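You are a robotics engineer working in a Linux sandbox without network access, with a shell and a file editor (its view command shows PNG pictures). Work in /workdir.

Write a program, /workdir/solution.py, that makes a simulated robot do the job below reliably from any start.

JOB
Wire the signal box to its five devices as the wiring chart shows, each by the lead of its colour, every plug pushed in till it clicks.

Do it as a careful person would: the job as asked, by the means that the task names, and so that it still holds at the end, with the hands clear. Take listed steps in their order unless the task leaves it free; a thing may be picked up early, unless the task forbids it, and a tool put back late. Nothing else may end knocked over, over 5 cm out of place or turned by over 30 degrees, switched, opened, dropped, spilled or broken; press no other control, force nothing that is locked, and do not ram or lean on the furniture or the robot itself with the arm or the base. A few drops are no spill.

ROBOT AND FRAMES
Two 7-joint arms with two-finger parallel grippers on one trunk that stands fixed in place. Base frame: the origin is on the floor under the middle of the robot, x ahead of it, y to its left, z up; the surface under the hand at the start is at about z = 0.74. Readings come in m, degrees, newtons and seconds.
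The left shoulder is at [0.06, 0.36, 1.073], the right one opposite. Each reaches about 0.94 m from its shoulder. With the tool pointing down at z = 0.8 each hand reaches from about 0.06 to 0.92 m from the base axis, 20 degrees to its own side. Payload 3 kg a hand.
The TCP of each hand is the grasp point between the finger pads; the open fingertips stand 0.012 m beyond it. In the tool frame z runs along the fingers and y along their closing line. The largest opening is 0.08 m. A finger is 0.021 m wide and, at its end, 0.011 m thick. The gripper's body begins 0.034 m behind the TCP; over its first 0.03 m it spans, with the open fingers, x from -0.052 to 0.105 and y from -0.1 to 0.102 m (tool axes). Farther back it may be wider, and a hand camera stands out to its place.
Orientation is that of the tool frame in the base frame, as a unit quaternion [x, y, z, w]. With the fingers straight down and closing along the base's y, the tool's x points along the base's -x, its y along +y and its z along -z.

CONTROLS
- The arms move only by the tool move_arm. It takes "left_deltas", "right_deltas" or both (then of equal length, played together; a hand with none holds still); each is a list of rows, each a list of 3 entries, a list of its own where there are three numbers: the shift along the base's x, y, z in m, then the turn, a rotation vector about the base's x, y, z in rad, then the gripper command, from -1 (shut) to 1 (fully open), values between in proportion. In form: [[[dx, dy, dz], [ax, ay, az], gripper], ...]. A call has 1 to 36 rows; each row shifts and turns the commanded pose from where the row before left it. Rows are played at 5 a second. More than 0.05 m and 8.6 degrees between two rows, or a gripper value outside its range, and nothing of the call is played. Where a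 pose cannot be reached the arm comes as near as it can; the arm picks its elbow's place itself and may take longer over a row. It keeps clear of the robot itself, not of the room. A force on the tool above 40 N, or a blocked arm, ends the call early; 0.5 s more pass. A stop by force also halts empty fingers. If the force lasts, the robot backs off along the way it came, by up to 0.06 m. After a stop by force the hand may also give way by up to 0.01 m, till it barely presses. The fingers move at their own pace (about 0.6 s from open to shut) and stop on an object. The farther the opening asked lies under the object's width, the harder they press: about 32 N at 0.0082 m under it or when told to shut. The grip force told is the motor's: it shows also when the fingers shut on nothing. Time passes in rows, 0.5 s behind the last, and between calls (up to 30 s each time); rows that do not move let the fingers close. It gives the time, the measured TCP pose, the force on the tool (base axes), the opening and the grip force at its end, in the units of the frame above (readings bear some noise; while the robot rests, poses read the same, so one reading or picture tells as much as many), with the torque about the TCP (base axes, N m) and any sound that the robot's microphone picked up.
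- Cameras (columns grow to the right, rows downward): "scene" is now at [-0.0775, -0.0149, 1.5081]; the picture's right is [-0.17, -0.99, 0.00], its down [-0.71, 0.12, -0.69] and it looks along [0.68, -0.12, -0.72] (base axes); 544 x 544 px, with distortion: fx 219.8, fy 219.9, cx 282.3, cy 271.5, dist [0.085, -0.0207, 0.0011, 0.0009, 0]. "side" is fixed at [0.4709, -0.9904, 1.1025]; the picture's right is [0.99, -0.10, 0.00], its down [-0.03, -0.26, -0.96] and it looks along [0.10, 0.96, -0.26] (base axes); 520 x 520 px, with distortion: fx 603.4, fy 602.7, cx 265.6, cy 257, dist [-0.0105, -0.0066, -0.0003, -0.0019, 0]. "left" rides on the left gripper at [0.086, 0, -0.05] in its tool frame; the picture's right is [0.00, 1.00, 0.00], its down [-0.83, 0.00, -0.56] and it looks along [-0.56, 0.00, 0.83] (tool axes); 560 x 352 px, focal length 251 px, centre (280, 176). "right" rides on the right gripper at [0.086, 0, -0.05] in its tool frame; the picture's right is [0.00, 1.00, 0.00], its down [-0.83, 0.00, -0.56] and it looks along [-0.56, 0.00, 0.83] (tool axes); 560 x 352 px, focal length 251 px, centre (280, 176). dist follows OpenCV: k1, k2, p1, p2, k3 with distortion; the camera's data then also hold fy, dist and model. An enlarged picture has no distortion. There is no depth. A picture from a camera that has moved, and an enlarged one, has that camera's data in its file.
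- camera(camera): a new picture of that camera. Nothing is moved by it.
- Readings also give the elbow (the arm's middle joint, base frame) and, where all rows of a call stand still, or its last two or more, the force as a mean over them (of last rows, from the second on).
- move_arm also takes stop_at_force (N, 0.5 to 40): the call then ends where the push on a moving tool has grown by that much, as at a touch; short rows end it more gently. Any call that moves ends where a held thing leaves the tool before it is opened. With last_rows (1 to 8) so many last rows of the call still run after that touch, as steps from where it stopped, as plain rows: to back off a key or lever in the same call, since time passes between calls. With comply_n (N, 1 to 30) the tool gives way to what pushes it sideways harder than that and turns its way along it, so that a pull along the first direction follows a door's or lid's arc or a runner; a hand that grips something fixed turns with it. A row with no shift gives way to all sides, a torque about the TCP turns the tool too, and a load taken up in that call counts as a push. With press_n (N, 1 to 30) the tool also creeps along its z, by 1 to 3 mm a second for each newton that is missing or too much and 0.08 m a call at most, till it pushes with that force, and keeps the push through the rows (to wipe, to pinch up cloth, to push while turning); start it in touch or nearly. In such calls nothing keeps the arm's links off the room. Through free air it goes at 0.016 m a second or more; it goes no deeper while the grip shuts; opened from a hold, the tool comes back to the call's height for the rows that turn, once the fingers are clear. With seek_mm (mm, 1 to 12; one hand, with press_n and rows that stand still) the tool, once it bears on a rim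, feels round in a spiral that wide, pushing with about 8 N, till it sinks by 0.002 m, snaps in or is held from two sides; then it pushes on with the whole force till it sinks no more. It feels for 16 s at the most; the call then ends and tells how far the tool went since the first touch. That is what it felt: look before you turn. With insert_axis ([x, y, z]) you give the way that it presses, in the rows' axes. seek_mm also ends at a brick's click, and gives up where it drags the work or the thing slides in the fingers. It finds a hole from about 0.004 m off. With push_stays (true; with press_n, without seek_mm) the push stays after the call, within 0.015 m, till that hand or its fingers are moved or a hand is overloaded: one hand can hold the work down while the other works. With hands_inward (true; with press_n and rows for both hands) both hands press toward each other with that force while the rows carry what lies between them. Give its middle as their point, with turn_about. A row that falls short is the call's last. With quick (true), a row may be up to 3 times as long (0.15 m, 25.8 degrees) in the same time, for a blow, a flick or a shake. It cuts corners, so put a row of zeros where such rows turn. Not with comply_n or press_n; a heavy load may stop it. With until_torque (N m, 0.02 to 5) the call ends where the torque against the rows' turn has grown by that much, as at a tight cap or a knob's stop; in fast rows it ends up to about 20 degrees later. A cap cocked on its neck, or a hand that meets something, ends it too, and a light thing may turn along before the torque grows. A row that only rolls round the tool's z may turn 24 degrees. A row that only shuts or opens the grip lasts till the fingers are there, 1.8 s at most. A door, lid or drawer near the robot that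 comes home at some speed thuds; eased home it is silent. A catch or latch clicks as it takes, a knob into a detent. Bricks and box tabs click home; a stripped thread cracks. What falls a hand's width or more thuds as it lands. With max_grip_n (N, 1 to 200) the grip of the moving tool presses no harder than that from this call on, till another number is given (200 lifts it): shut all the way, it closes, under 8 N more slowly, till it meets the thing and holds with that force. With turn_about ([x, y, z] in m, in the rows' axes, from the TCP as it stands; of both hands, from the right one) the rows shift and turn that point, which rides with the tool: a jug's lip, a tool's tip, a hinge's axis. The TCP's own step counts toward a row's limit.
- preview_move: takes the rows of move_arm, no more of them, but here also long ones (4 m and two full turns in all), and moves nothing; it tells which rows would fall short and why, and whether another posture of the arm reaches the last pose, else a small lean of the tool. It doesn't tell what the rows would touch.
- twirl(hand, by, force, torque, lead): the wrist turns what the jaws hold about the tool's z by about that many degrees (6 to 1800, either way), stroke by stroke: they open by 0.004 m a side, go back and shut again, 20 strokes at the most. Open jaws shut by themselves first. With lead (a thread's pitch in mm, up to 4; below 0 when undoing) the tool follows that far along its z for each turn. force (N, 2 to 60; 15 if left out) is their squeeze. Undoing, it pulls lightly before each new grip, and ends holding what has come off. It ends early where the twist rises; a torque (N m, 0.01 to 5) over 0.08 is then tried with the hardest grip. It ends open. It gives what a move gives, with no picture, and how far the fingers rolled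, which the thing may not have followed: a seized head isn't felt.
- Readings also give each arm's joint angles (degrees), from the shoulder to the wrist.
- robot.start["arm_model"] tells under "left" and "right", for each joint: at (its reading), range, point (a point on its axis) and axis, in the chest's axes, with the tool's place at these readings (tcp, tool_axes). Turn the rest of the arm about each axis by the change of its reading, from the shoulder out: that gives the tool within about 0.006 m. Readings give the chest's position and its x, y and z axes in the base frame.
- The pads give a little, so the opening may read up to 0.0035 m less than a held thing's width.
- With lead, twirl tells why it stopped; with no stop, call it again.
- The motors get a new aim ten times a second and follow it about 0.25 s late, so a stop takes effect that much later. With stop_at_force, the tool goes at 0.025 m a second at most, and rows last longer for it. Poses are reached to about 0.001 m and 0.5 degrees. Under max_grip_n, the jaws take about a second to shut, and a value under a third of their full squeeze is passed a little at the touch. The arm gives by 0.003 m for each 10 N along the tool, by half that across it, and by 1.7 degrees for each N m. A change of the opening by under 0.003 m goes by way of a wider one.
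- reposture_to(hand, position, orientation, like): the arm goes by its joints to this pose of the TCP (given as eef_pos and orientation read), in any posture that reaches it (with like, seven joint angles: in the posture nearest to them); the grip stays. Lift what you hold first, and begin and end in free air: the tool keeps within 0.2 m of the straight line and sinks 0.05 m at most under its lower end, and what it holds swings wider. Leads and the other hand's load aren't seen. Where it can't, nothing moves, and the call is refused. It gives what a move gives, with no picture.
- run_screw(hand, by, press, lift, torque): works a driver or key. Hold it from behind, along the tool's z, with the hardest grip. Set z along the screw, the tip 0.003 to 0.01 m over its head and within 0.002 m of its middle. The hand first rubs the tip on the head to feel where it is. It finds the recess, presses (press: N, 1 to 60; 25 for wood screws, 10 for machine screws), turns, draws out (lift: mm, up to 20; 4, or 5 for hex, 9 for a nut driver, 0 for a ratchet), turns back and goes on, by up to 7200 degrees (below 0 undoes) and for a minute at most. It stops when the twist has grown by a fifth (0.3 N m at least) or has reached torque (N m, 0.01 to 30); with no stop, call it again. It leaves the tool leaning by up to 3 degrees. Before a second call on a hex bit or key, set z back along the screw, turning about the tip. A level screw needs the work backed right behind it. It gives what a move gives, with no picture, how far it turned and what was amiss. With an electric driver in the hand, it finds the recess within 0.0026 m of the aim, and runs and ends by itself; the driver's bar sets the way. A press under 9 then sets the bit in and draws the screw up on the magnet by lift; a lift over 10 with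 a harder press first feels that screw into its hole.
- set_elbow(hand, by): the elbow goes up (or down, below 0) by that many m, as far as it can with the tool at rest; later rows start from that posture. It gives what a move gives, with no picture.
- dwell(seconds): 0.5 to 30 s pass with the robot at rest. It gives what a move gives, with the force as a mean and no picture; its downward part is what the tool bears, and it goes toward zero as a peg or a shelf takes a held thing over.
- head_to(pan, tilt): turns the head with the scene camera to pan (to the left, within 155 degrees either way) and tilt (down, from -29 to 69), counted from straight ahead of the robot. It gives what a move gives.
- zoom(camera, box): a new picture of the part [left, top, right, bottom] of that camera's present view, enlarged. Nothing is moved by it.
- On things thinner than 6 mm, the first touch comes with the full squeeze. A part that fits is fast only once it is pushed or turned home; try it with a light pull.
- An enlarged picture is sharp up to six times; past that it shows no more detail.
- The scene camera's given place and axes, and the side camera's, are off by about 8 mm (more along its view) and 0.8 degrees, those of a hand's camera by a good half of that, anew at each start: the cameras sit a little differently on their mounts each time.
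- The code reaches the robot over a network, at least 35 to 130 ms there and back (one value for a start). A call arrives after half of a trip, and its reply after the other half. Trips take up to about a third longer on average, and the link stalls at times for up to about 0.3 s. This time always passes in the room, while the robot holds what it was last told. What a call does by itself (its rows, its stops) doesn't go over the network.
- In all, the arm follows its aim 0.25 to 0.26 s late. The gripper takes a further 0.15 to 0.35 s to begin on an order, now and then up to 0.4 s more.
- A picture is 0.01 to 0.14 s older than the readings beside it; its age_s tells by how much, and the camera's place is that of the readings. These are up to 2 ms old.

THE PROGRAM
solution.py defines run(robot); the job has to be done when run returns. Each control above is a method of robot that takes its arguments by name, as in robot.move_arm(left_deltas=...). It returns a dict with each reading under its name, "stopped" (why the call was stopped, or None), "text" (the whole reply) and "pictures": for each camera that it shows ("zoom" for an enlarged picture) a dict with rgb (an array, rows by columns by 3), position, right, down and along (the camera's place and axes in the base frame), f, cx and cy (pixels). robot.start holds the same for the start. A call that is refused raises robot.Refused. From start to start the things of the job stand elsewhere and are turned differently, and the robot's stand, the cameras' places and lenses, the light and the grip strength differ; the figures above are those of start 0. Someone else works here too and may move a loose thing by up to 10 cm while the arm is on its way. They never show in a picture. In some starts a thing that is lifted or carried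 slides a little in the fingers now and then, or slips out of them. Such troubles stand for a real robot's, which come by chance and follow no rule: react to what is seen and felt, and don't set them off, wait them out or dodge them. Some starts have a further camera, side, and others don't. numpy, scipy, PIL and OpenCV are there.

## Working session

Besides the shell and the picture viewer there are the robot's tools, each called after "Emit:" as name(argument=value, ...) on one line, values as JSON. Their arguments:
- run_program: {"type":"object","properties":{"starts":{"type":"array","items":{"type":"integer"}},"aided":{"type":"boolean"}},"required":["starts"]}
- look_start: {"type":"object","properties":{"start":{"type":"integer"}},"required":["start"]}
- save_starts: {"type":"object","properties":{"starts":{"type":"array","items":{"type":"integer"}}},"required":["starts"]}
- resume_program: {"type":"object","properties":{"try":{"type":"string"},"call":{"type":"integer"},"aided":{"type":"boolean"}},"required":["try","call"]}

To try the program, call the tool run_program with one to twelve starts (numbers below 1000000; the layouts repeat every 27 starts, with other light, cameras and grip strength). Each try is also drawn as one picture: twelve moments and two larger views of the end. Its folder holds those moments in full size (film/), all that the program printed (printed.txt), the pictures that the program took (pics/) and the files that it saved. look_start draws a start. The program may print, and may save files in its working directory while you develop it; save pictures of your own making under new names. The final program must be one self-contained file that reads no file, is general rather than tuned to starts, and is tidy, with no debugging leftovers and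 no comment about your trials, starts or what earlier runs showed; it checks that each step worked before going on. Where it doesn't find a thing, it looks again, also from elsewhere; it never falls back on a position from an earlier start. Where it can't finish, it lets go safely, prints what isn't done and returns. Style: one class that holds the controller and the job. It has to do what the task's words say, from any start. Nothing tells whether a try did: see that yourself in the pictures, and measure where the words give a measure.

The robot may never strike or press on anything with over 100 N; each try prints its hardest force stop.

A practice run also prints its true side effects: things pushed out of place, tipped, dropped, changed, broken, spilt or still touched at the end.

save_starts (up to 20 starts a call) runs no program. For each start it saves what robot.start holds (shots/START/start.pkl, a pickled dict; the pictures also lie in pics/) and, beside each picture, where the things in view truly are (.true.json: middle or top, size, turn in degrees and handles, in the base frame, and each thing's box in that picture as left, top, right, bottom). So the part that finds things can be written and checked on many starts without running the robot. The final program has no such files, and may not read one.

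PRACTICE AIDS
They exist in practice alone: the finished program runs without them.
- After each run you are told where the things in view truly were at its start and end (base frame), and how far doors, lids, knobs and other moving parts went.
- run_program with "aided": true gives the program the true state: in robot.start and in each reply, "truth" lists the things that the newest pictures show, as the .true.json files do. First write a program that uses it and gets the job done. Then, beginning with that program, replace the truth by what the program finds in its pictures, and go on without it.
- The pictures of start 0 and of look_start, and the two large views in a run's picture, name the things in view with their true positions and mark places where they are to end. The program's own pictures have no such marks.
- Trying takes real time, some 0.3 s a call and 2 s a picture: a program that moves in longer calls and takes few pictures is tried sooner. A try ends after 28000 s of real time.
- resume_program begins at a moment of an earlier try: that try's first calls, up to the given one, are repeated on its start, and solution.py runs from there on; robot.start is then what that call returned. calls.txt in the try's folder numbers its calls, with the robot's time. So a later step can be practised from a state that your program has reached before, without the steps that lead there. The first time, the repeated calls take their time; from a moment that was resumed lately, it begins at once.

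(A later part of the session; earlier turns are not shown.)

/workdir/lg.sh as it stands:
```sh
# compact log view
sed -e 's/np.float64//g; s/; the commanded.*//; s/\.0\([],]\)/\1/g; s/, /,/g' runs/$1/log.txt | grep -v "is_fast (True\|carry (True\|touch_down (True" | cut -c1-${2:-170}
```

```bash
cd /workdir && cat src/g_plan.py src/h_act.py
```

```text
    # ---------------------------------------------------------------- planning

    @staticmethod
    @functools.lru_cache(maxsize=None)
    def hand_points(opening):
        """Points that fill the hand, in the tool frame."""
        def fill(box, step):
            ticks = [np.linspace(low, high, math.ceil((high - low) / step) + 1) for low, high in box]
            return np.stack(np.meshgrid(*ticks), axis=-1).reshape(-1, 3)

        finger = np.vstack([fill(box, 0.004) for box in FINGER_BOXES]) + [0.0, opening / 2, 0.0]
        return np.vstack([finger, finger * [1, -1, 1], *(fill(box, 0.007) for box in HAND_BOXES)])

    @staticmethod
    def touch_height(pitch):
        """The TCP's height when the fingertips rest on the table."""
        return 0.012 * math.cos(math.radians(pitch)) + 0.0105 * abs(math.sin(math.radians(pitch)))

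    def obstruction(self, pose, opening, low=CABLE_HEIGHT):
        """How far above a pose the low things, and the things higher than they, would stop a hand that comes down."""
        points = pose[:3] + self.hand_points(round(opening, 3)) @ self.attitude(pose).T
        heights = self.lookup(self.table["height"], points, order=0)
        overlap, tall = heights - points[:, 2], heights > low + 0.001
        return overlap[~tall].max(initial=0.0), overlap[tall].max(initial=0.0)

    def is_free(self, shift):
        """Whether a shift's stroke keeps the hand off the fixture and the seated plugs."""
        poses = [shift.pose + [*(share * shift.stroke), 0, 0, 0] for share in np.linspace(0.2, 1, 5)]
        return not any(self.obstruction(pose, shift.opening, low=PLUG_HEIGHT)[1] for pose in poses)

    def wrist_allows(self, hand, pose):
        """A first guess at whether the wrist can turn this far."""
        x, y, _ = self.origin + self.axes @ pose[:3]
        return math.degrees(math.atan2(y - 0.36 * SIDE[hand], x - 0.06)) - pose[3] < WRIST_STOP + 10

    def grasp_pose(self, plug, skew):
        """The pose that takes a plug from behind, the hand turned by `skew` against its axis."""
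        x, y, _ = plug[:3] + GRASP_STATION * self.heading(plug[3])
        return np.array([x, y, self.touch_height(GRASP_PITCH), self.wrist_yaw(plug[3] + skew), 0.0, GRASP_PITCH])

    def doubt(self, pose):
        """A cost for trying again what has been tried at this place without success."""
        near = [other for other in self.setbacks if np.linalg.norm(other[:2] - pose[:2]) < 0.015]
        return sum(2.0 if abs(other[3] - pose[3]) < 15 else 0.8 for other in near)

    def between_pads(self, layer, pose, opening):
        """Values of a map's layer between the fingertips."""
        gap = self.grid(np.linspace(-0.008, 0.012, 7), np.linspace(-0.5, 0.5, 15) * opening, 0.0)
        return self.lookup(layer, pose[:3] + gap @ Rotation.from_euler("z", pose[3], degrees=True).as_matrix().T)

    def without_plug(self, plug):
        """The map of heights with one plug left out."""
        return self.table["height"] * (1 - ndimage.maximum_filter(self.footprint(plug, PLUG_PARTS), 7))

    def grasps(self, colour, plug, attempts=0):
        """Ways to take a plug, the best first; the more attempts have failed, the poorer the ways that count.

        Beside a cable on the table the fingertips stay above it; one that hangs there or lies on the plug would be caught.
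        """
        others, ways = self.without_plug(plug), []
        covered = self.other_leads(self.table, colour)[self.footprint(plug, ("body",)) > 0].mean() > 0.12
        for skew in (0, -12, 12, -24, 24, -35, 35):
            pose, slant = self.grasp_pose(plug, skew), math.radians(abs(skew))
            least = (PLUG_HEIGHT + 0.021 * math.sin(slant)) / math.cos(slant)
            options = []
            for opening, cost in ((least + 0.009, 0.15), (least + 0.016, 0.0), (least + 0.026, 0.1)):
                cable, blocked = self.obstruction(pose, opening)
                between = self.between_pads(others, pose, opening)
                if not blocked and between.max() < CABLE_HEIGHT + 0.002:
                    crowded = bool(cable > 0.002 or np.mean(between > 0.002) > 0.04)
                    caught = covered or self.between_pads(self.table["hanging"], pose, opening + 0.006).max() > 0.6
                    cost += (skew / 30) ** 2 + 0.8 * crowded + 2.8 * caught + self.doubt(pose)
                    cost += self.between_pads(self.table["clutter"], pose, opening + 0.03).max()
                    options.append(Grasp(cost, skew, opening, CABLE_HEIGHT if crowded else TIP_GAP))
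            ways += sorted(options)[:1]
        return sorted(way for way in ways if way.cost < 2.7 + 0.3 * attempts)

    def socket_pose(self, y, held, gap):
        """The pose that holds a plug before the socket at y, its tip this far from the face.

        The plug's nose is raised a little, since the push tips it down.
        """
        tip, axis = held
        pose = np.array([0.0, 0.0, 0.0, 0.0, 0.0, math.degrees(math.atan2(axis[2], -axis[0])) + NOSE_UP])
        pose[:3] = [-gap, y, SOCKET_Z] - self.attitude(pose) @ tip
        return pose

    def hold(self, pose, plug):
        """A plug's tip and axis in the frame of a tool that has shut on it at this pose."""
        tool = self.attitude(pose)
        middle, axis = (plug[:3] - pose[:3]) @ tool * [1, 0, 1], self.plug_axis([*plug[:3], pose[3], plug[4]]) @ tool
        return middle + PIN_TIP * axis, axis

    def carry_path(self, start, goal):
        """From a grasp to above a goal, low over the leads and turning well clear of the devices."""
        raised = self.changed(start, z=CARRY_Z)
        return [raised, self.changed(raised, x=min(start[0], CARRY_X)),
                self.changed(goal, x=min(goal[0], CARRY_X), z=CARRY_Z), self.changed(goal, z=CARRY_Z)]

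    def hands_for(self, *poses):
        """The hands whose wrist may allow these poses, the nearer first."""
        y = (self.origin + self.axes @ np.mean(poses, axis=0)[:3])[1]
        hands = sorted(SIDE, key=lambda hand: -SIDE[hand] * y)
        return [hand for hand in hands if all(self.wrist_allows(hand, pose) for pose in poses)]

    def can_carry(self, hand, start, goal):
        path = [self.changed(start, z=CLEAR_Z), start, *self.carry_path(start, goal), goal, self.changed(goal, z=0.11)]
        return self.reaches(hand, path)

    def clear_spot(self, y, yaw):
        """A pose near y for laying a plug down where the fingers can come at it again, well inside the table's edge."""
        room = np.minimum(ndimage.distance_transform_edt(self.table["height"] < 0.002) * CELL,
                          ndimage.distance_transform_edt(self.table["clutter"] < 0.5) * CELL - 0.06)
        spots = self.grid(np.arange(-0.22, -0.12, 0.005), y + np.arange(-0.05, 0.051, 0.005), 0.0).reshape(-1, 3)
        x, y, _ = spots[np.argmax(np.minimum(self.lookup(room, spots), 0.035) - 0.1 * np.abs(spots[:, 1] - y))]
        return np.array([x, y, self.touch_height(GRASP_PITCH), yaw, 0.0, GRASP_PITCH])

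    def cable_points(self, colour):
        """Points along a lead's cable, and the cable's heading at each."""
        mask = (self.table[colour] > 0.6) & (self.table["height"] < CABLE_HEIGHT + 0.002)
        points = np.argwhere(mask) * CELL + [MAP_X[0], MAP_Y[0]]
        found = []
        for point in points[::12]:
            near = points[np.linalg.norm(points - point, axis=1) < 0.011]
            if len(near) < 40:
                continue
            spread, axes = np.linalg.eigh(np.cov(near.T))
            middle = near.mean(axis=0)
            if spread[1] > 5 * spread[0] and all(np.linalg.norm(middle - other) > 0.008 for other, _ in found):
                found.append((middle, math.degrees(math.atan2(axes[1, 1], axes[0, 1]))))
        return found

    def loose_end(self, colour):
        """Where a lead's cable is seen farthest from its known plugs, as the place of a plug; None if it is not seen."""
        known = [plug for name, plug in self.free if name == colour] + [self.seat(y) for y in self.seated & set(self.wiring[colour])]
        ends = [np.array([*point, PLUG_Z, heading, 0.0]) for point, heading in self.cable_points(colour)]
        return max(ends, key=lambda end: sum(np.linalg.norm(end[:2] - plug[:2]) for plug in known or [np.zeros(2)]), default=None)

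    def strokes(self, colour, plug):
        """Straight moves that would bring a plug to a better place: (cost, direction in degrees, length)."""
        own = ndimage.maximum_filter(self.table[colour] > 0.3, 7)
        others = self.without_plug(plug)
        tall, low = (others > CABLE_HEIGHT + 0.001) | (self.table["clutter"] > 0.5), (others > 0) & ~own
        to_tall, to_low = (ndimage.distance_transform_edt(~things) * CELL for things in (tall, low))
        unease = (2.5 * np.clip((0.042 - to_tall) / 0.03, 0, 1) + 0.6 * np.clip(1 - to_low / 0.03, 0, 1)
                  + np.clip((MAP_X + 0.09) / 0.02, 0, None)[:, None])
        strokes = []
        for direction in range(0, 360, 30):
            for length in (0.035, 0.05, 0.065):
                way = plug[:3] + np.linspace(0.012, length, 16)[:, None] * self.heading(direction)
                swept = max(self.lookup(tall * 1.0, way).max(), 0.2 * self.lookup(low * 1.0, way).max())
                strokes.append((self.lookup(unease, way)[-1] + swept + 5 * length, direction, length))
        return sorted(strokes)

    def sweep_pose(self, point, radius, direction):
        """How to set the shut fingers down behind a point, to sweep it in a direction: (cost, pose), or None."""
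        yaw = (direction + 90) % 180 - 90
        lean = -1 if math.cos(math.radians(direction - yaw)) > 0 else 1
        ways = []
        for pitch, gap, cost in ((20, 0.014, 0.0), (20, 0.02, 0.05), (30, 0.014, 0.2), (20, 0.009, 0.2), (30, 0.008, 0.3),
                                 (30, 0.004, 0.5), (30, 0.002, 0.8)):
            x, y = point - (radius + gap) * self.heading(direction)[:2]
            pose = np.array([x, y, self.touch_height(pitch), yaw, 0.0, lean * pitch])
            cable, blocked = self.obstruction(pose, 0.0)
            if blocked < PLUG_HEIGHT and not self.obstruction(pose + [0, 0, PLUG_HEIGHT * (blocked > 0), 0, 0, 0], 0.0)[1]:
                ways.append((cost + 0.4 * (cable > 0.002) + 0.9 * (blocked > 0) + 1.0 * (blocked > 0 and x > -0.05), pose))
        return min(ways, key=lambda way: way[0], default=None)

    def pinch_pose(self, point, heading, foreign):
        """The pose that takes a cable alone between the fingertips, or None."""
        pose = np.array([*point, self.touch_height(0), (heading + 90) % 180 - 90, 0.0, 0.0])
        alone = self.between_pads(foreign, pose, PINCH_OPENING).mean() < 0.03
        return pose if alone and max(self.obstruction(pose, PINCH_OPENING)) < 0.002 else None

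    def shifts(self, colour, plug):
        """Ways to shift a plug that cannot be taken where it lies, the best first: by a sweep or by its cable."""
        strokes, ways = self.strokes(colour, plug), []
        foreign = ndimage.minimum_filter(self.other_leads(self.table, colour), 3)
        anchors = [(point, heading, CABLE_HEIGHT / 2) for point, heading in self.cable_points(colour)]
        anchors = sorted(anchors, key=lambda anchor: np.linalg.norm(anchor[0] - plug[:2]))[:20]
        for point, heading, radius in [(plug[:2] - 0.006 * self.heading(plug[3])[:2], plug[3], PLUG_HEIGHT / 2), *anchors]:
            distance = np.linalg.norm(point - plug[:2])
            pinch = self.pinch_pose(point, heading, foreign) if radius < CABLE_HEIGHT else None
            directions = set()
            for cost, direction, length in strokes:
                if direction in directions or len(directions) == 4:
                    continue
                directions.add(direction)
                cost += 8 * abs(distance - 0.04)
                stroke = self.heading(direction) * (length + 0.15 * distance)
                if pinch is not None:
                    pushing = max(self.heading(direction) @ self.heading(plug[3]), 0) * distance
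                    ways.append(Shift(cost + 10 * pushing + self.doubt(pinch), pinch, PINCH_OPENING, stroke))
                sweep = abs(math.sin(math.radians(direction - heading))) > 0.6 and self.sweep_pose(point, radius, direction)
                if sweep:
                    effort, pose = sweep
                    slack = np.linalg.norm(pose[:2] - point) - radius
                    swath = pose[:3] + np.linspace(0.004, slack + 0.03, 30)[:, None] * self.heading(direction)
                    effort += 0.2 + 0.9 * (self.lookup(foreign, swath).max() > 0.6) + self.doubt(pose)
                    ways.append(Shift(cost + effort, pose, 0.0, stroke + slack * self.heading(direction)))
        return sorted(ways, key=lambda way: way.cost)

    # ---------------------------------------------------------------- handling

    def come_down(self, hand, pose, opening, height):
        """Bring a hand to a height over a pose, the other one out of its way."""
        self.set_opening(hand, opening)
        return (self.travel({hand: self.changed(pose, z=CLEAR_Z)})
                and self.move({hand: [self.changed(pose, z=pose[2] + height)]}, step=0.03, rest=2))

    def touch_down(self, hand, pose, tips=0.0):
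        """Lower the fingertips to just over the table, or what lies on it; gives their height."""
        near = self.changed(pose, z=min(self.pose(hand)[2], pose[2] + tips + 0.005))
        if not self.feel(hand, near):
            self.feel(hand, self.changed(pose, z=pose[2] + (tips or -0.002)), step=0.0012)
        here = self.pose(hand)
        height = max(here[2] - pose[2] + TIP_GAP, tips)
        self.move({hand: [self.changed(here, z=pose[2] + height)]}, rest=1)
        return height

    def holds_plug(self, hand):
        return HELD_WIDTH[0] < self.opening(hand) < HELD_WIDTH[1]

    def close_look(self, hand, colour, plug):
        """A plug's place once more, from close by; None if it is no longer there."""
        view = self.picture_of(hand, plug[:3], 0.04)
        view["shades"] = self.shades(view)
        lying, (score,) = self.fit_plug([view], colour, plug)
        if score < 0.12 or np.linalg.norm(lying[:2] - plug[:2]) > 0.02:
            return None
        raised = self.raised_plug([self.view_of(plug), view], colour, [plug, lying])
        return raised if raised[2] > PLUG_Z + 0.002 else lying

    def pick_up(self, hand, colour, plug, grasp):
        """Take a plug from the table; gives how it sits in the hand, or None."""
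        pose = self.grasp_pose(plug, grasp.skew)
        self.setbacks.append(pose)
        if not self.come_down(hand, pose, grasp.opening, 0.05):
            return None
        plug = self.close_look(hand, colour, plug)
        if plug is None:
            return None
        pose = self.grasp_pose(plug, grasp.skew)
        self.feel(hand, self.changed(pose, z=pose[2] + 0.035))
        if self.touch_down(hand, pose, grasp.tips) > plug[2] + 0.0015:
            return None
        self.jaws(hand, 0.0)
        if not self.holds_plug(hand):
            self.jaws(hand, grasp.opening)
            return None
        self.setbacks.pop()
        return self.hold(self.pose(hand), plug)

    def carry(self, hand, goal):
        """Carry the held plug to above a goal. True if its lead let it get there and it is still in the hand."""
        return self.draw(hand, *self.carry_path(self.pose(hand), goal)) and self.holds_plug(hand)

    def lay_down(self, hand, spot):
        """Lay the held plug on the table, at a spot or as near to it as its lead allows."""
        if self.opening(hand) > 0.003:
            self.carry(hand, spot)
            self.feel(hand, self.changed(self.pose(hand), z=spot[2] + 0.001))
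        self.jaws(hand, RELEASE_OPENING)

    def press(self, hand, rows, **options):
        """Push the held plug along the sockets' axis. True if it clicked."""
        self.play(hand, self.still(hand, rows), press_n=PUSH_FORCE, insert_axis=self.axes[:, 0].tolist(), **options)
        return any(sound in str(self.reading.get("heard")) for sound in ("snap", "click"))

    def is_fast(self, hand):
        """Try the held plug with a light pull."""
        home = self.pose(hand)[0]
        for _ in range(10):
            pull = self.force(hand)[0]
            if self.pose(hand)[0] < home - 0.001:
                return False
            if pull > PULL_FORCE:
                return True
            self.nudge(hand, [min(0.00022 * pull, 0.0) - 0.0007, 0.0, 0.0])
        return False

    def press_anew(self, hand, pose):
        """Let a plug that sticks halfway right itself, take hold of it at a pose and push on. True if it clicked."""
        self.jaws(hand, RELEASE_OPENING)
        self.feel(hand, pose)
        self.jaws(hand, 0.0)
        return self.holds_plug(hand) and self.press(hand, 12, comply_n=2)

    def push_home(self, hand, y, held):
        """Bring the held plug's tip to the socket at y and push it in. True if it has clicked and holds."""
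        before, halfway = (self.socket_pose(y, held, gap) for gap in (0.007, -0.007))
        for seek in (4, 8):
            if not self.draw(hand, before) or not self.move({hand: [before]}, rest=1):
                return False
            self.feel(hand, self.socket_pose(y, held, -0.004))
            rim = self.pose(hand)[0]
            clicked = any([self.press(hand, 5, seek_mm=seek), self.press(hand, 12, comply_n=2)])
            if not clicked and self.pose(hand)[0] > max(halfway[0], rim + 0.003):
                clicked = self.press_anew(hand, halfway)
            if clicked and self.is_fast(hand):
                return True
            self.move({hand: [self.pose(hand) - [0.026, 0, 0, 0, 0, 0]]}, step=0.002, comply_n=2)
            if not self.holds_plug(hand):
                return False
        return False

    def plug_in(self, hand, colour, plug, grasp, y):
        """Take a plug and put it into the socket at y; where that fails, it is left on the table."""
        held = self.pick_up(hand, colour, plug, grasp)
        if held is not None:
            start = self.pose(hand)
            if not self.carry(hand, self.socket_pose(y, held, 0.008)):
                self.setbacks.append(start)
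                self.lay_down(hand, start)
            elif self.push_home(hand, y, held):
                self.seated.add(y)
                self.doubtful.discard(y)
                self.jaws(hand, RELEASE_OPENING)
            else:
                self.lay_down(hand, self.clear_spot(self.pose(hand)[1], 0.0))
        self.withdraw(hand)

    def press_again(self, colour, y):
        """Take hold of a plug in its socket and push it home once more; one that is not there counts as open again."""
        plug = self.plug_in_socket(colour, y)
        pose = self.grasp_pose(self.seat(y) if plug is None else plug, 0) + [0, 0, SOCKET_Z - PLUG_Z, 0, 0, 0]
        hand = self.hands_for(pose)[0]
        if self.come_down(hand, pose - [0.01, 0, 0, 0, 0, 0], RELEASE_OPENING, 0.04):
            self.feel(hand, pose + [0, 0, 0.025, 0, 0, 0], pose)
            if self.pose(hand)[2] < pose[2] + 0.005:
                self.jaws(hand, 0.0)
                if self.holds_plug(hand):
                    self.press(hand, 14, comply_n=2)
                    if self.is_fast(hand):
                        self.doubtful.discard(y)
                elif self.opening(hand) < HELD_WIDTH[0]:
                    self.seated.discard(y)
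                self.jaws(hand, RELEASE_OPENING)
        self.withdraw(hand)

    def sweep(self, hand, pose, stroke):
        """Set the shut fingers down and draw them over the table; on top of something they press till they sink."""
        goal = pose + [*stroke, 0, 0, 0]
        if not self.come_down(hand, pose - [0.012, 0, 0, 0, 0, 0], 0.0, 0.04) or self.feel(hand, pose + [0, 0, 0.025, 0, 0, 0]):
            return
        if self.touch_down(hand, pose) > 0.003:
            start = [*(0.02 * stroke / np.linalg.norm(stroke)), 0, 0, 0]
            self.move({hand: [self.pose(hand) + start]}, step=0.002, press_n=TOUCH_FORCE, insert_axis=[0.0, 0.0, -1.0])
            self.touch_down(hand, self.changed(self.pose(hand), z=pose[2]))
        self.draw(hand, self.changed(goal, z=self.pose(hand)[2]))
        self.move({hand: [self.pose(hand) + [*(-0.01 * stroke[:2] / np.linalg.norm(stroke)), 0.015, 0, 0, 0]]})

    def drag(self, hand, pose, stroke):
        """Take a cable between the fingertips and move it over the table."""
        if not self.come_down(hand, pose, PINCH_OPENING, 0.05) or self.touch_down(hand, pose) > 0.012:
            return
        self.jaws(hand, 0.0)
        here = self.pose(hand)
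        self.draw(hand, here + [0, 0, 0.015, 0, 0, 0], here + [*stroke[:2], 0.015, 0, 0, 0])
        self.feel(hand, self.changed(self.pose(hand), z=here[2] + 0.002))
        self.jaws(hand, PINCH_OPENING)
```

```bash
cd /workdir && cat src/e_table.py src/f_survey.py src/dev.py
```

```text
    # ------------------------------------------------------- leads on the table

    def shades(self, view):
        """Soft masks of a picture: one for each lead's colour, and dark, grey and wood."""
        hues, brightness = self.hues(view["rgb"], view["hand"])
        shades = {colour: self.likeness(hues, hue) for colour, hue in LEAD_HUES.items()}
        strength = np.linalg.norm(hues, axis=-1)
        wood = np.clip((0.16 - strength) / 0.06, 0, 1)
        window = int(0.237 * view["f"])
        table = ndimage.uniform_filter(wood * brightness, window) + 0.01 * np.median(brightness)
        brightness = brightness * (ndimage.uniform_filter(wood, window) + 0.01) / table
        shades["dark"] = np.clip((0.56 - brightness) / 0.14, 0, 1) * np.clip((0.75 - strength) / 0.25, 0, 1)
        shades["grey"] = shades["white"] * np.clip((0.55 - strength) / 0.15, 0, 1) * (1 - shades["dark"])
        shades["white"] = shades["grey"] * np.clip((brightness - 0.85) / 0.25, 0, 1)
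        shades["blue"] *= np.clip((strength - 0.4) / 0.15, 0, 1)
        shades["wood"] = wood * (1 - shades["dark"]) * np.clip((1.55 - brightness) / 0.15, 0, 1)
        return shades

    def table_map(self, views):
        """The masks of the table from above, each cell from the camera that stands nearest over it."""
        points = self.grid(MAP_X, MAP_Y, 0.006)
        nearest = np.full(points.shape[:2], np.inf)
        table = {}
        for view in views:
            view["shades"] = self.shades(view)
            pixels = self.project(view, points).astype(np.float32)
            distance = np.linalg.norm(points - self.lens(view)[0], axis=-1)
            better = self.covers(pixels) & (distance < nearest)
            nearest[better] = distance[better]
            for name, shade in view["shades"].items():
                layer = table.setdefault(name, np.zeros(nearest.shape, np.float32))
                layer[better] = cv2.remap(shade.astype(np.float32), pixels, None, cv2.INTER_LINEAR)[better]
        bare = table["wood"] + self.other_leads(table, "white") > 0.4
        disc = cv2.getStructuringElement(cv2.MORPH_ELLIPSE, (29, 29))
        table["clutter"] = cv2.morphologyEx((~bare).astype(np.float32), cv2.MORPH_OPEN, disc)
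        return table

    @staticmethod
    def lookup(layer, points, order=1):
        """Values of a map's layer under points."""
        cells = (np.asarray(points)[..., :2] - [MAP_X[0], MAP_Y[0]]) / CELL
        return ndimage.map_coordinates(layer, np.moveaxis(cells, -1, 0), order=order, mode="nearest")

    @staticmethod
    def heading(yaw):
        return np.array([math.cos(math.radians(yaw)), math.sin(math.radians(yaw)), 0.0])

    @staticmethod
    def other_leads(shades, colour):
        return np.max([shades[other] for other in LEAD_HUES if other != colour], axis=0)

    def metal(self, shades):
        return np.clip(1 - shades["wood"] - shades["dark"] - self.other_leads(shades, "white"), 0, 1)

    def plug_guesses(self, table, colour):
        """Places [x, y, z, yaw, tilt] where the map shows a cable, boot, body and collar in a row, with their likeness."""
        hidden = 0.5 * self.other_leads(table, colour)
        own, covered = (ndimage.uniform_filter(layer * (1 - table["clutter"]), 13) for layer in (table[colour], hidden))
        on_table = (ndimage.uniform_filter(table["wood"], 81) > 0.2) & (MAP_X < -0.004)[:, None]
        mass = (own + covered) * (own > 0.12) * on_table
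        peaks = np.argwhere((mass == ndimage.maximum_filter(mass, 15)) & (mass > 0.5))
        seeds = []
        for cell in sorted(peaks, key=lambda cell: -mass[tuple(cell)]):
            seed = np.array([MAP_X[cell[0]], MAP_Y[cell[1]]])
            if len(seeds) < 60 and all(np.linalg.norm(seed - other) > 0.008 for other in seeds):
                seeds.append(seed)
        tests = ((np.maximum(table[colour], hidden), (-9, -4, 0, 4, 9), (-6, -2, 2, 6), 1.0),
                 (np.maximum(table["dark"], hidden), (-20, -17, -14), (-1.5, 1.5), 1.0),
                 (np.maximum(self.metal(table), hidden), (15, 18), (-5, 0, 5), 0.7),
                 (1 - table[colour], (-9, -3, 3, 9), (-14, 14), 0.5),
                 (ndimage.maximum_filter(np.maximum(table[colour], hidden), 7), (-29, -34, -39), (0,), 0.2))
        yaws = np.arange(0, 360, 6)
        ahead = np.array([self.heading(yaw)[:2] for yaw in yaws])
        shifts = self.grid(np.arange(-10, 11, 2), np.arange(-10, 11, 2), 0)[..., :2].reshape(-1, 1, 2) * 0.001
        guesses = []
        for seed in seeds:
            scores = []
            for layer, along, across, _ in tests:
                spots = np.array([a * ahead + b * ahead[:, ::-1] * [-1, 1] for a in along for b in across]) * 0.001
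                scores.append(self.lookup(layer, seed + shifts + spots[:, None]).mean(axis=0))
            total = np.average(scores, axis=0, weights=[test[3] for test in tests])
            shift, turn = np.unravel_index(total.argmax(), total.shape)
            if total[shift, turn] > 0.6 and min(score[shift, turn] for score in scores) > 0.2:
                guesses.append((total[shift, turn], np.array([*(seed + shifts[shift, 0]), PLUG_Z, yaws[turn], 0.0])))
        kept = []
        for score, guess in sorted(guesses, key=lambda item: -item[0]):
            if all(np.linalg.norm(guess[:2] - other[:2]) > 0.016 for _, other in kept):
                kept.append((score, guess))
        return kept

    def plug_axis(self, plug):
        tilt = math.radians(plug[4])
        return self.heading(plug[3]) * math.cos(tilt) + [0.0, 0.0, math.sin(tilt)]

    def plug_outlines(self, view, lens, plug):
        """The outline of each part of a plug in a picture, the farthest part first."""
        axis = self.plug_axis(plug)
        across = self.heading(plug[3] + 90)
        angles = np.linspace(0, 2 * math.pi, 20, endpoint=False)[:, None]
        circle = np.cos(angles) * across + np.sin(angles) * np.cross(axis, across)
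        station = (lens[0] - plug[:3]) @ axis
        outlines = []
        for name, (rear, front, rear_radius, front_radius) in sorted(
                PLUG_PARTS.items(), key=lambda part: -abs(np.clip(station, *part[1][:2]) - station)):
            rims = plug[:3] + np.r_[rear * axis + rear_radius * circle, front * axis + front_radius * circle]
            outlines.append((name, self.project(view, rims, lens)))
        return outlines

    def plug_scorer(self, view, colour, near):
        """A function that tells, up to 1, how well a plug close to the place `near` explains a picture."""
        lens, shades = self.lens(view), view["shades"]
        pixel = np.linalg.norm(near[:3] - lens[0]) / view["f"]
        scale, size = pixel / 0.0004, 260
        corner = self.project(view, near[:3]) - size / 2 / scale
        warp = np.array([[scale, 0, -scale * corner[0]], [0, scale, -scale * corner[1]]])
        hidden = 0.4 * self.other_leads(shades, colour)
        own, dark, metal = (np.maximum(shade, hidden) - 0.5 for shade in (shades[colour], shades["dark"], self.metal(shades)))
        evidence = {"cable": own, "boot": 2 * dark + 0.1, "body": own, "collar": 0.6 * metal, "pin": 0.4 * metal}
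        layers = np.array([np.zeros((size, size), np.float32)] + [
            cv2.warpAffine(evidence[name].astype(np.float32), warp, (size, size)) for name in PLUG_PARTS])
        best = np.array([0.0, 0.5, 1.1, 0.5, 0.3, 0.2])
        numbers = {name: number + 1 for number, name in enumerate(PLUG_PARTS)}

        def paint(plug):
            canvas = np.zeros((size, size), np.uint8)
            for name, outline in self.plug_outlines(view, lens, plug):
                hull = cv2.convexHull(np.round((outline - corner) * scale * 16).astype(np.int32))
                cv2.fillConvexPoly(canvas, hull, numbers[name], cv2.LINE_8, 4)
            cells = np.flatnonzero(canvas)
            return canvas.ravel()[cells], cells

        full = max(best[paint(near)[0]].sum(), 1.0)

        def score(plug):
            parts, cells = paint(plug)
            return layers.reshape(len(layers), -1)[parts, cells].sum() / full

        return score

    @staticmethod
    def climb(score, start, directions):
        """Pattern search along some directions, with steps that shrink."""
        best, value = start, score(start)
        for scale in (1.0, 0.5, 0.25, 0.12):
            for _ in range(8):
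                trials = [best + sign * scale * np.asarray(direction) for direction in directions for sign in (1, -1)]
                values = [score(trial) for trial in trials]
                if max(values) <= value:
                    break
                best, value = trials[int(np.argmax(values))], max(values)
        return best, value

    def fit_plug(self, views, colour, guess, lying=True):
        """The place [x, y, z, yaw, tilt] of a plug that best explains the pictures, and each picture's score."""
        scorers = [self.plug_scorer(view, colour, guess) for view in views]
        ahead, across = self.heading(guess[3]) * 0.002, self.heading(guess[3] + 90) * 0.002
        directions = [[*ahead, 0, 0], [*across, 0, 0], [0, 0, 0, 6, 0]]
        if not lying:
            rays = [guess[:3] - self.lens(view)[0] for view in views]
            directions += [[0, 0, 0, 0, 5]] + [[*(0.002 * ray / np.linalg.norm(ray)), 0, 0] for ray in rays]
        plug, _ = self.climb(lambda plug: sum(scorer(plug) for scorer in scorers), guess, directions)
        return plug, [scorer(plug) for scorer in scorers]

    def raised_plug(self, views, colour, places):
        """A plug's place with height and tilt, from two pictures in each of which it seems to lie at one of `places`."""
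        eyes = [self.lens(view)[0] for view in views]
        rays = [(place[:3] - eye) / np.linalg.norm(place[:3] - eye) for place, eye in zip(places, eyes)]
        across = [np.eye(3) - np.outer(ray, ray) for ray in rays]
        middle = np.linalg.solve(sum(across), sum(plane @ eye for plane, eye in zip(across, eyes)))
        plug, _ = self.fit_plug(views, colour, np.array([*middle, places[-1][3], 0.0]), lying=False)
        return np.array([*plug[:4], np.clip(plug[4], -15, 15)])

    def survey(self, shift):
        """Look over the table: note which plugs sit in their sockets and where the free ones lie."""
        self.look_from({hand: np.array([shift[0] - 0.14, side * (shift[1] + 0.22) - 0.05, 0.31, 0, 0, -18])
                        for hand, side in SIDE.items()})
        self.views = [self.picture(hand, ABOVE_FINGERS) for hand in SIDE]
        self.table = self.table_map(self.views)
        sticking = {y: self.plug_in_socket(colour, y) for colour, sockets in self.wiring.items() for y in sockets
                    if self.covers(self.project(self.view_of(self.seat(y)), self.seat(y)[:3]), margin=12)}
        found = self.lying_plugs(self.seated.union(y for y, plug in sticking.items() if plug is not None))
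        self.free = []
        for colour in self.wiring:
            own = [(score, plug) for name, score, plug in found if name == colour]
            self.check_sockets(colour, sticking, sum(score > 0.3 for score, _ in own))
            plugs = [plug for _, plug in own[:len(self.open_sockets(colour))]]
            self.free += [(colour, plug) for plug in sorted(plugs, key=lambda plug: plug[1])]
        self.table["height"], self.table["hanging"] = self.height_map(), self.hanging_map()

    def view_of(self, point):
        """The picture of the last survey that was taken nearest to a point."""
        return min(self.views, key=lambda view: np.linalg.norm(self.lens(view)[0] - point[:3]))

    def open_sockets(self, colour):
        return sorted(y for y in self.wiring[colour] if y not in self.seated)

    def seat(self, y, out=0.0, yaw=0.0):
        """The place of a plug in the socket at y, by how far it stands out and is turned."""
        return np.array([*([0.0, y, SOCKET_Z] - (COLLAR_FACE + out) * self.heading(yaw)), yaw, 0.0])

    def plug_in_socket(self, colour, y):
        """The place of the plug of this colour that the last survey shows in the socket at y, or None."""
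        score = self.plug_scorer(self.view_of(self.seat(y)), colour, self.seat(y))
        plug = max((self.seat(y, out, yaw) for out in np.arange(-0.001, 0.0115, 0.001) for yaw in (-8, -4, 0, 4, 8)), key=score)
        return plug if score(plug) > 0.3 else None

    def lying_plugs(self, filled):
        """The plugs on the table, apart from those in the filled sockets, the surest first: (colour, score, place)."""
        candidates, found = [], []
        for colour in self.wiring:
            for likeness, guess in self.plug_guesses(self.table, colour)[:5]:
                view = self.view_of(guess)
                pixel = self.project(view, guess[:3])
                if all(np.linalg.norm(self.project(view, self.seat(y)[:3]) - pixel) > 14 for y in filled):
                    plug, (score,) = self.fit_plug([view], colour, guess)
                    candidates.append((likeness + score, colour, score, plug))
        for _, colour, score, plug in sorted(candidates, key=lambda candidate: -candidate[0]):
            # A plug under other cables scores low, but so do the devices' pale faces
            likely = plug[0] < -0.004 and score > (-0.16 if plug[0] < -0.03 else 0.15)
            if likely and all(np.linalg.norm(plug[:2] - other[:2]) > 0.012 for _, _, other in found):
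                found.append((colour, score, plug))
        return found

    def check_sockets(self, colour, sticking, lying):
        """Correct the record of a lead's sockets where both their look and the number of plugs on the table speak against it."""
        for y in sticking.keys() & self.wiring[colour]:
            plug, expected = sticking[y], len(self.open_sockets(colour))
            if y in self.seated and plug is None and lying > expected:
                self.seated.remove(y)
            elif y not in self.seated and plug is not None and lying < expected:
                self.seated.add(y)
                self.doubtful.add(y)
            elif plug is None or plug[0] < -COLLAR_FACE - 0.0035:
                self.doubtful |= self.seated & {y}

    def footprint(self, plug, parts):
        """The map's cells under some parts of a plug."""
        canvas = np.zeros((len(MAP_X), len(MAP_Y)), np.uint8)
        ahead, across = self.heading(plug[3])[:2], self.heading(plug[3] + 90)[:2]
        for rear, front, rear_radius, front_radius in (PLUG_PARTS[part] for part in parts):
            corners = plug[:2] + np.array([rear * ahead + rear_radius * across, front * ahead + front_radius * across,
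                                           front * ahead - front_radius * across, rear * ahead - rear_radius * across])
            cv2.fillConvexPoly(canvas, np.round((corners - [MAP_X[0], MAP_Y[0]]) / CELL).astype(np.int32)[:, ::-1], 1)
        return canvas

    def height_map(self):
        """How high things stand on each cell of the table, with a margin round them."""
        leads = np.array([self.table[colour] * (1 - self.table["clutter"]) > 0.6 for colour in LEAD_HUES])
        bodies = ndimage.binary_opening(leads[[colour != "white" for colour in LEAD_HUES]], np.ones((1, 11, 11)))
        height = np.maximum(leads.any(axis=0) * CABLE_HEIGHT, bodies.any(axis=0) * PLUG_HEIGHT)
        for _, plug in self.free:
            height = np.maximum(height, self.footprint(plug, ("boot", "body", "collar", "pin")) * PLUG_HEIGHT)
        blocks = [(-0.085, y, 0.018, SOCKET_Z + 0.005) for y in self.seated]
        blocks += [(-0.045, y, 0.022, SOCKET_Z + 0.012) for y in self.seated]
        blocks += [(0.0, y, DEVICE_WIDTH + 0.004, DEVICE_HEIGHT) for y in self.devices]
        blocks += [(TOP_SET_BACK, y, DEVICE_WIDTH, DEVICE_TOP) for y in self.devices]
        blocks += [(0.0, 0.0, BOX_WIDTH + 0.004, BOX_HEIGHT)]
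        for front, middle, width, top in blocks:
            height = np.maximum(height, top * np.outer(MAP_X > front - CELL, np.abs(MAP_Y - middle) < width / 2))
        return ndimage.maximum_filter(height, 3).astype(np.float32)

    def hanging_map(self):
        """Where cables are so near to their seated plugs that they do not yet lie on the table."""
        hanging = np.zeros((len(MAP_X), len(MAP_Y)), np.float32)
        for colour, sockets in self.wiring.items():
            for y in self.seated.intersection(sockets):
                hanging = np.maximum(hanging, self.table[colour] * (np.hypot(MAP_X[:, None], MAP_Y - y) < 0.17))
        return ndimage.minimum_filter(hanging, 2)



import pickle, time, traceback, inspect
def r3(v): return np.round(np.asarray(v,float)*([1000]*3+[1]*(len(v)-3)),1).tolist()
class Dev(SignalBoxWiring):
    def __init__(self, robot):
        super().__init__(robot)
        self.t0=time.time(); self.shots=[]; self.log=open('log.txt','w')
        class W:
            def __getattr__(w,k): return getattr(robot,k)
            def move_arm(w,**k):
                r=robot.move_arm(**k); t=r['stopped'] or ''
                f=max(np.linalg.norm(r[h+'_wrist_force']) for h in SIDE)
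                who=[x.function for x in inspect.stack(0)[1:9] if x.function not in('move','f','play')][:3]
                quiet='it sank' in t or (who[0]=='feel' and who[1] in('touch_down','push_home') and 'limit' not in t)
                if t and not quiet: print('%6.1f'%r['clock'],'   STOP',who,round(f,1),t.split(': ',1)[-1][:70],file=self.log,flush=True)
                if r.get('heard') and not(who[0]=='press' and r['heard']=='snap'): print('%6.1f'%r['clock'],'   HEARD',who,r['heard'],file=self.log,flush=True)
                return r
        self.robot=W()
    def L(self,*a):
        print('%6.1f'%self.reading['clock'],*a,file=self.log,flush=True)
    def state(self):
        return dict(origin=self.origin,axes=self.axes,mount=self.mount,wood=dict(self.wood),ports=self.ports,devices=self.devices,wiring=self.wiring,seated=set(self.seated),doubtful=set(self.doubtful),setbacks=list(self.setbacks),attempts=Counter(self.attempts))
    def picture(self,hand,box=None):
        v=super().picture(hand,box)
        st=inspect.stack(0)[1:7]
        who=[f.function for f in st]
        loc={}
        for f in st:
            for k in ('colour','plug','held','y'):
                if k in f.frame.f_locals and k not in loc: loc[k]=f.frame.f_locals[k]
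        self.shots.append(dict({k:x for k,x in v.items() if k!='rgb'},state=self.state(),who=who,loc=loc,pose=self.pose(hand),clock=self.reading['clock'],opening=self.opening(hand),truth=self.reading.get('truth')))
        pickle.dump(self.shots,open('shots.pkl','wb'))
        return v
    def move(self,paths,*a,**k):
        ok=super().move(paths,*a,**k)
        if not ok and not ('stop_at_force' in k and self.reading['stopped']): self.L('     move not ok',inspect.stack(0)[1].function,{h:r3(self.pose(h)-p[-1]) for h,p in paths.items()},(self.reading['stopped'] or '')[:110],[J(self,h) for h in paths])
        return ok
def J(s,h): return np.round(s.reading[h+'_joint angles']).astype(int).tolist()
def traced(name,show):
    def f(self,*a,**k):
        r=getattr(SignalBoxWiring,name)(self,*a,**k)
        self.L(name,show(self,r,*a,**k)); return r
    setattr(Dev,name,f)
traced('survey',lambda s,r,*a:'#%d seated %d doubt %d '%(len(s.shots)-2,len(s.seated),len(s.doubtful))+('' if len(s.seated)+len(s.free)==10 else 'MISSING ')+' '.join('%s(%d,%d,%d)'%(c[0],p[0]*1000,p[1]*1000,s.wrist_yaw(p[3])) for c,p in s.free))
traced('reposture',lambda s,r,h,g:(h,r3(g),J(s,h)))
traced('sweep',lambda s,r,h,p,l:(h,r3(p),r3(l)))
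traced('drag',lambda s,r,h,p,l:(h,r3(p),r3(l)))
traced('touch_down',lambda s,r,h,p,t=0:(bool(r<t+0.003),'dz %.1f'%(1000*r),t))
traced('close_look',lambda s,r,h,c,p:(h,c,r3(p),r is not None and r3(r-p)))
traced('pick_up',lambda s,r,h,c,p,g:(np.round(g,3).tolist(),r is not None and r3(r[0]),round(s.opening(h),4)))
traced('carry',lambda s,r,h,g:(r,round(s.opening(h),4),s.force(h).round(1).tolist()))
traced('is_fast',lambda s,r,h:(r,r3(s.pose(h)),s.force(h).round(1).tolist()))
traced('press',lambda s,r,h,n,**k:(r,list(k)[0],r3(s.pose(h))[:3],s.force(h).round().tolist()))
traced('push_home',lambda s,r,h,y,held:(r,round(y,4),r3(s.pose(h)-s.socket_pose(y,held,-0.0125)),round(s.opening(h),4),J(s,h)[:3]))
traced('lay_down',lambda s,r,h,p:(h,r3(p)))
traced('press_again',lambda s,r,c,y:(c,round(y,3),y in s.seated,y in s.doubtful))
traced('press_anew',lambda s,r,h,p:(r,r3(p),round(s.opening(h),4)))
traced('stir',lambda s,r:r)
def _reaches(self,h,p):
    r=SignalBoxWiring.reaches(self,h,p)
    if not r: self.L('  no reach',h,r3(p[1]),r3(p[-1]))
    return r
Dev.reaches=_reaches
```

```bash
cd /workdir && ls runs | tail -15; sh lg.sh 025_start94 150 | head -120
```

```text
023_start74
024_start17
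024_start59
025_start101
025_start104
025_start107
025_start81
025_start82
025_start84
025_start86
025_start87
025_start89
025_start91
025_start94
025_start95
   6.4 reposture ('left',[560,190,360,0,0,-10],[100,17,-89,110,18,80,5])
  10.0 reposture ('right',[560,-190,360,0,0,-10],[100,17,-89,110,19,80,5])
  64.4 reposture ('right',[-140,-270,310,0,0,-18],[72,20,-72,109,19,84,-8])
  64.4 survey #19 seated 0 doubt 0 g(-251,-224,-91) g(-243,298,89) y(-62,-307,-90) y(-41,213,87) w(-172,-319,-86) w(-211,201,96) b(-41,-381,-87) b(-79
  88.3 sweep ('right',[-42.7,-153.1,15.6,0,0,30],[-90.6,0,0])
  95.2 survey #21 seated 0 doubt 0 g(-251,-224,-91) g(-243,297,89) y(-89,-299,-63) y(-45,203,81) w(-172,-318,-86) w(-211,200,95) b(-46,-372,-66) b(-83
 104.1 reposture ('right',[-257.6,-431.3,330,0,0,0],[111,37,-130,142,30,68,-38])
 116.4 sweep ('left',[-36.5,142.9,14.9,0,0,20],[-73.2,0,0])
 122.7 survey #23 seated 0 doubt 0 g(-251,-223,-91) g(-243,298,89) y(-89,-300,-63) y(-105,209,75) w(-172,-319,-86) w(-211,201,96) b(-46,-373,-66) b(-1
 137.0 touch_down (False,'dz 20.1',0)
 139.8      move not ok sweep {'right': [0,0.9,-15,0,0,0]}  [[33,43,-30,118,84,25,-96]]
 142.6 touch_down (False,'dz 5.5',0)
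 146.0 sweep ('right',[-50.5,-322.2,14.9,30,0,20],[-61.4,-35.5,0])
 152.8 survey #25 seated 0 doubt 0 g(-251,-223,-91) g(-243,298,90) y(-118,-309,-88) y(-105,206,80) w(-171,-319,-85) w(-210,202,96) b(-106,-403,-84) b(
 163.4 close_look ('right','yellow',[-119,-309.5,8.5,271.5,0],[-1.8,-0,0,0,0])
 176.2 pick_up ([0.8,0,0.034,0.005],False,0.0345)
 184.7 survey #28 seated 0 doubt 0 g(-251,-224,-92) g(-243,298,90) y(-122,-309,-88) y(-105,206,80) w(-172,-319,-86) w(-211,201,96) b(-107,-403,-85) b(
 196.6 close_look ('right','yellow',[-123,-310,8.5,271.5,0],[-1,0.5,0,-1.5,0])
 204.3 pick_up ([2.24,-24,0.045,0.005],[-27.8,0,26.7],0.0156)
 213.7    STOP ['draw','carry','plug_in'] 0.8 the force on the tool changed by as much as was asked
 213.7 carry (False,0.0155,[0,0.3,0])
 225.3 lay_down ('right',[-124.2,-306.1,20.8,-114,0.2,25.1])
 234.2 survey #31 seated 0 doubt 0 g(-251,-224,-91) g(-243,298,89) y(-133,-327,-102) y(-107,191,84) w(-171,-319,-85) w(-211,201,96) b(-39,-354,-19) b(
 247.1 close_look ('left','blue',[-123.3,108.3,8.5,93,0],[0.6,-1.7,0,0,0])
 260.2 pick_up ([0,0,0.034,0.001],False,0.0338)
 268.7 survey #34 seated 0 doubt 0 g(-251,-224,-91) g(-243,298,90) y(-133,-327,-102) y(-107,191,85) w(-172,-319,-85) w(-210,202,95) b(-39,-354,-19) b(
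 281.0 close_look ('left','blue',[-122,108.7,8.5,93,0],[0.4,-2,0,0,0])
 289.1 pick_up ([2,0,0.034,0.001],[-29.9,0,22.8],0.016)
 308.7 press (True,'seek_mm',[-25.5,258.9,44.2],[-0,1,0])
 311.6 press (False,'comply_n',[-25.2,258.8,43.9],[-20,0,1])
 316.3 push_home (True,(0.2597),[-1.1,-0.2,-0.7,-0.2,0.1,-1.2],0.0162,[27,41,-11])
 324.7 survey #37 seated 1 doubt 0 g(-251,-223,-91) g(-243,298,89) y(-153,-126,-83) y(-11,238,-63) w(-172,-318,-85) w(-211,202,96) b(-95,-165,-51) r(-
 338.0 close_look ('right','blue',[-95.3,-165.1,8.5,309,0],[-2.3,-0.3,0,0,0])
 345.6 pick_up ([0,0,0.034,0.001],[-30.6,0,24.2],0.0152)
 364.9 press (True,'seek_mm',[-27.3,-46.3,48.9],[0,-1,-0])
 367.9 press (False,'comply_n',[-26.3,-46.8,49],[-18,-0,-0])
 373.7 push_home (True,(-0.046),[-0.6,-0.9,2.1,-0.4,-1.1,-3.2],0.0152,[51,48,-25])
 381.6 survey #40 seated 2 doubt 0 MISSING g(-251,-224,-91) g(-243,297,90) y(-153,-127,-84) y(-10,236,-61) w(-171,-319,-86) w(-211,200,96) r(-141,14,-
 393.2 close_look ('right','yellow',[-153.7,-127.1,8.5,276,0],[-1.6,1.3,0,0,0])
 400.9 pick_up ([0,0,0.034,0.001],[-30.6,0,23.6],0.0154)
 419.9 press (True,'seek_mm',[-25.8,-260.8,48],[0,-1,-1])
 422.9 press (False,'comply_n',[-25.4,-260.8,48.2],[-20,-1,1])
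 427.6 push_home (True,(-0.2604),[-0.1,-0.4,1.7,0.2,-0.3,-1.9],0.0154,[9,38,-8])
 439.3 reposture ('right',[-140,-270,310,0,0,-18],[71,20,-71,109,18,84,-8])
 439.3 survey #43 seated 3 doubt 0 g(-251,-224,-91) g(-243,298,89) y(-81,165,27) w(-172,-319,-86) w(-211,201,96) r(-138,24,-87) r(-142,60,90)
 449.9 close_look ('left','yellow',[-82,165.4,8.5,27.8,0],[-1.4,-0.7,2.1,-2.3,-12.5])
 457.7 pick_up ([0,0,0.034,0.001],[-28.5,-0,26.7],0.0157)
 477.0 press (True,'seek_mm',[-25,44.8,41.4],[-1,1,0])
 479.9 press (False,'comply_n',[-24.2,44.9,42.1],[-21,1,1])
 484.6 push_home (True,(0.046),[2.2,-0.8,-0.1,-0.2,0.2,-0.8],0.0157,[63,58,-33])
 492.8 survey #46 seated 4 doubt 0 MISSING g(-251,-223,-91) g(-243,298,89) w(-172,-319,-85) w(-211,201,96) r(-118,27,-92)
 502.1 close_look ('right','white',[-172.1,-319.1,8.5,274.5,0],[-1,0.2,0,0,0])
 509.7 pick_up ([0.16,-12,0.039,0.001],[-29.7,-0,24.4],0.0155)
 526.1 press (True,'seek_mm',[-25.8,-345.9,49.1],[-1,0,0])
 529.1 press (False,'comply_n',[-24.7,-346,49.1],[-19,-0,0])
 533.8 push_home (True,(-0.3454),[0.1,-0.6,1,0,0.1,-2],0.0155,[-3,38,2])
 545.4 reposture ('right',[-140,-270,310,0,0,-18],[71,20,-72,109,18,84,-8])
 545.4 survey #49 seated 5 doubt 0 MISSING g(-252,-224,-91) g(-243,298,89) w(-210,91,90) r(-118,28,-92)
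 555.2 close_look ('left','white',[-210.5,91.5,8.5,90,0],[1.3,-3,0,0,0])
 562.6 pick_up ([0.8,0,0.034,0.005],[-28,0,27.3],0.0151)
 581.6 press (True,'seek_mm',[-23.2,-0.7,52.9],[-1,0,1])
 584.6 press (False,'comply_n',[-21.2,-1.2,53.4],[-19,1,-0])
 589.2 push_home (True,(0.0),[3.5,-0.9,2.4,-0.3,0.3,-5.4],0.0155,[55,54,-26])
 598.9 reposture ('right',[-140,-270,310,0,0,-18],[72,20,-72,109,19,84,-8])
 598.9 survey #52 seated 6 doubt 0 MISSING g(-251,-224,-91) g(-243,298,90) r(-118,28,-91)
 610.5 close_look ('left','green',[-243.5,298.2,8.5,90,0],[0.8,-1.8,0,0,0])
 617.9 pick_up ([0,0,0.034,0.001],[-29.8,0,23.6],0.0154)
 638.3 press (True,'seek_mm',[-25,174.1,48.2],[-0,-0,-0])
 641.3 press (False,'comply_n',[-24.5,174,48.3],[-22,-0,1])
 645.9 push_home (True,(0.1748),[0.1,-0.7,1.7,-0.3,0.1,-1.8],0.0154,[47,46,-23])
 654.0 survey #55 seated 7 doubt 0 MISSING g(-252,-220,-87) r(-117,28,-93)
 663.8 close_look ('right','green',[-252.3,-220.3,8.5,273,0],[-1.8,0.9,0,0,0])
 671.7 pick_up ([0,0,0.034,0.001],[-29.8,0,22.5],0.0153)
 698.3 press (True,'seek_mm',[-25.6,91.4,47.4],[1,0,-1])
 701.2 press (False,'comply_n',[-25.2,91.4,47.9],[-20,-2,1])
 704.7 push_home (True,(0.092),[-0.8,-1.1,1.9,0.2,-0.1,-1.9],0.0153,[67,63,-37])
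 713.2 survey #58 seated 8 doubt 0 MISSING r(-117,28,-93)
 738.0 drag ('left',[-110.6,122.8,12,-89.1,0,0],[-49.2,0,0])
 746.3 survey #60 seated 8 doubt 0 MISSING r(-118,38,-76)
 768.9    STOP ['feel','drag','try_shift'] 0.9 the force on the tool changed by as much as was asked
 770.1 drag ('left',[-131.7,129,12,-83,0,0],[-48.7,0,0])
 778.2 survey #62 seated 8 doubt 0 MISSING r(-137,58,-62)
 788.0 close_look ('right','red',[-137.1,58.7,8.5,297.7,0],[-1.3,-0.1,0,0,0])
 795.3 pick_up ([0.95,0,0.027,0.005],[-28,0,27.9],0.0154)
 828.1 press (False,'seek_mm',[-37.9,-90.3,53.8],[-8,3,-0])
 831.0 press (False,'comply_n',[-35.8,-90.5,52.2],[-19,1,-1])
 834.2      move not ok push_home {'right': [7.6,-0.1,2.9,-0.1,0.1,0.7]}  [[49,42,-23,118,24,-1,11]]
 854.5 press (False,'seek_mm',[-35.3,-91.8,58.3],[-7,4,-0])
 857.5 press (False,'comply_n',[-31.3,-91.3,55.3],[-17,1,-2])
 860.6      move not ok push_home {'right': [6.7,-1.5,4.5,-0.1,-0.1,0.5]}  [[48,42,-22,118,23,-1,11]]
 860.6 push_home (False,(-0.092),[-25.4,-0.8,8,-0.4,-0,-0.3],0.0154,[48,42,-22])
 871.9    STOP ['feel','lay_down','plug_in'] 1.5 the force on the tool changed by as much as was asked
 873.4 lay_down ('right',[-215,-92.8,15.3,0,0,25])
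 881.3 survey #65 seated 8 doubt 0 MISSING r(-210,-91,-55)
 890.9 close_look ('right','red',[-210.3,-91.7,8.5,304.5,0],[-2,-0.2,0,0,0])
 898.6 pick_up ([0,0,0.034,0.001],[-29.2,0,24],0.0154)
 915.3 press (True,'seek_mm',[-24.9,-93.1,49.1],[0,-1,-0])
 918.2 press (False,'comply_n',[-24.1,-92.7,49.2],[-18,-2,1])
 924.1 push_home (True,(-0.092),[0.3,-1.1,2.1,0.4,-0.3,-2.7],0.0154,[45,45,-21])
 932.4 survey #68 seated 9 doubt 0 MISSING 
 940.2 reposture ('left',[-210,250,310,0,0,-18],[108,19,-98,121,21,82,0])
 942.4 reposture ('right',[-210,-350,310,0,0,-18],[98,21,-106,124,16,81,-17])
 942.4 survey #70 seated 9 doubt 0 MISSING 
 948.4 reposture ('left',[-100,90,310,0,0,-18],[161,-44,-116,81,-27,92,45])
 948.4 survey #72 seated 9 doubt 0 MISSING 
 957.6 reposture ('left',[-260,150,310,0,0,-18],[91,-8,-61,124,2,75,30])
 957.6 survey #74 seated 9 doubt 0 r(-61,36,-88)
 975.9    STOP ['draw','sweep','try_shift'] 5.3 the force on the tool changed by as much as was asked
 976.6 sweep ('left',[-74.8,136.3,14.9,0,0,20],[-94.7,0,0])
 985.1 reposture ('right',[-140,-270,310,0,0,-18],[71,20,-72,109,18,84,-8])
 985.1 survey #76 seated 9 doubt 9 MISSING 
 993.4 reposture ('left',[-210,250,310,0,0,-18],[108,19,-98,121,21,81,0])
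 993.4 survey #78 seated 9 doubt 9 MISSING 
 999.2 reposture ('right',[-100,-190,310,0,0,-18],[140,-32,-115,96,-21,87,30])
 999.2 survey #80 seated 9 doubt 9 MISSING 
1009.5 reposture ('right',[-260,-250,310,0,0,-18],[123,27,-119,132,23,82,-10])
1009.5 survey #82 seated 9 doubt 9 MISSING 
1023.9 touch_down (False,'dz 5.8',0)
1030.1 drag ('left',[-114,311.6,12,-81,0,0],[-19.7,-34.1,0])
1034.6 stir True
```

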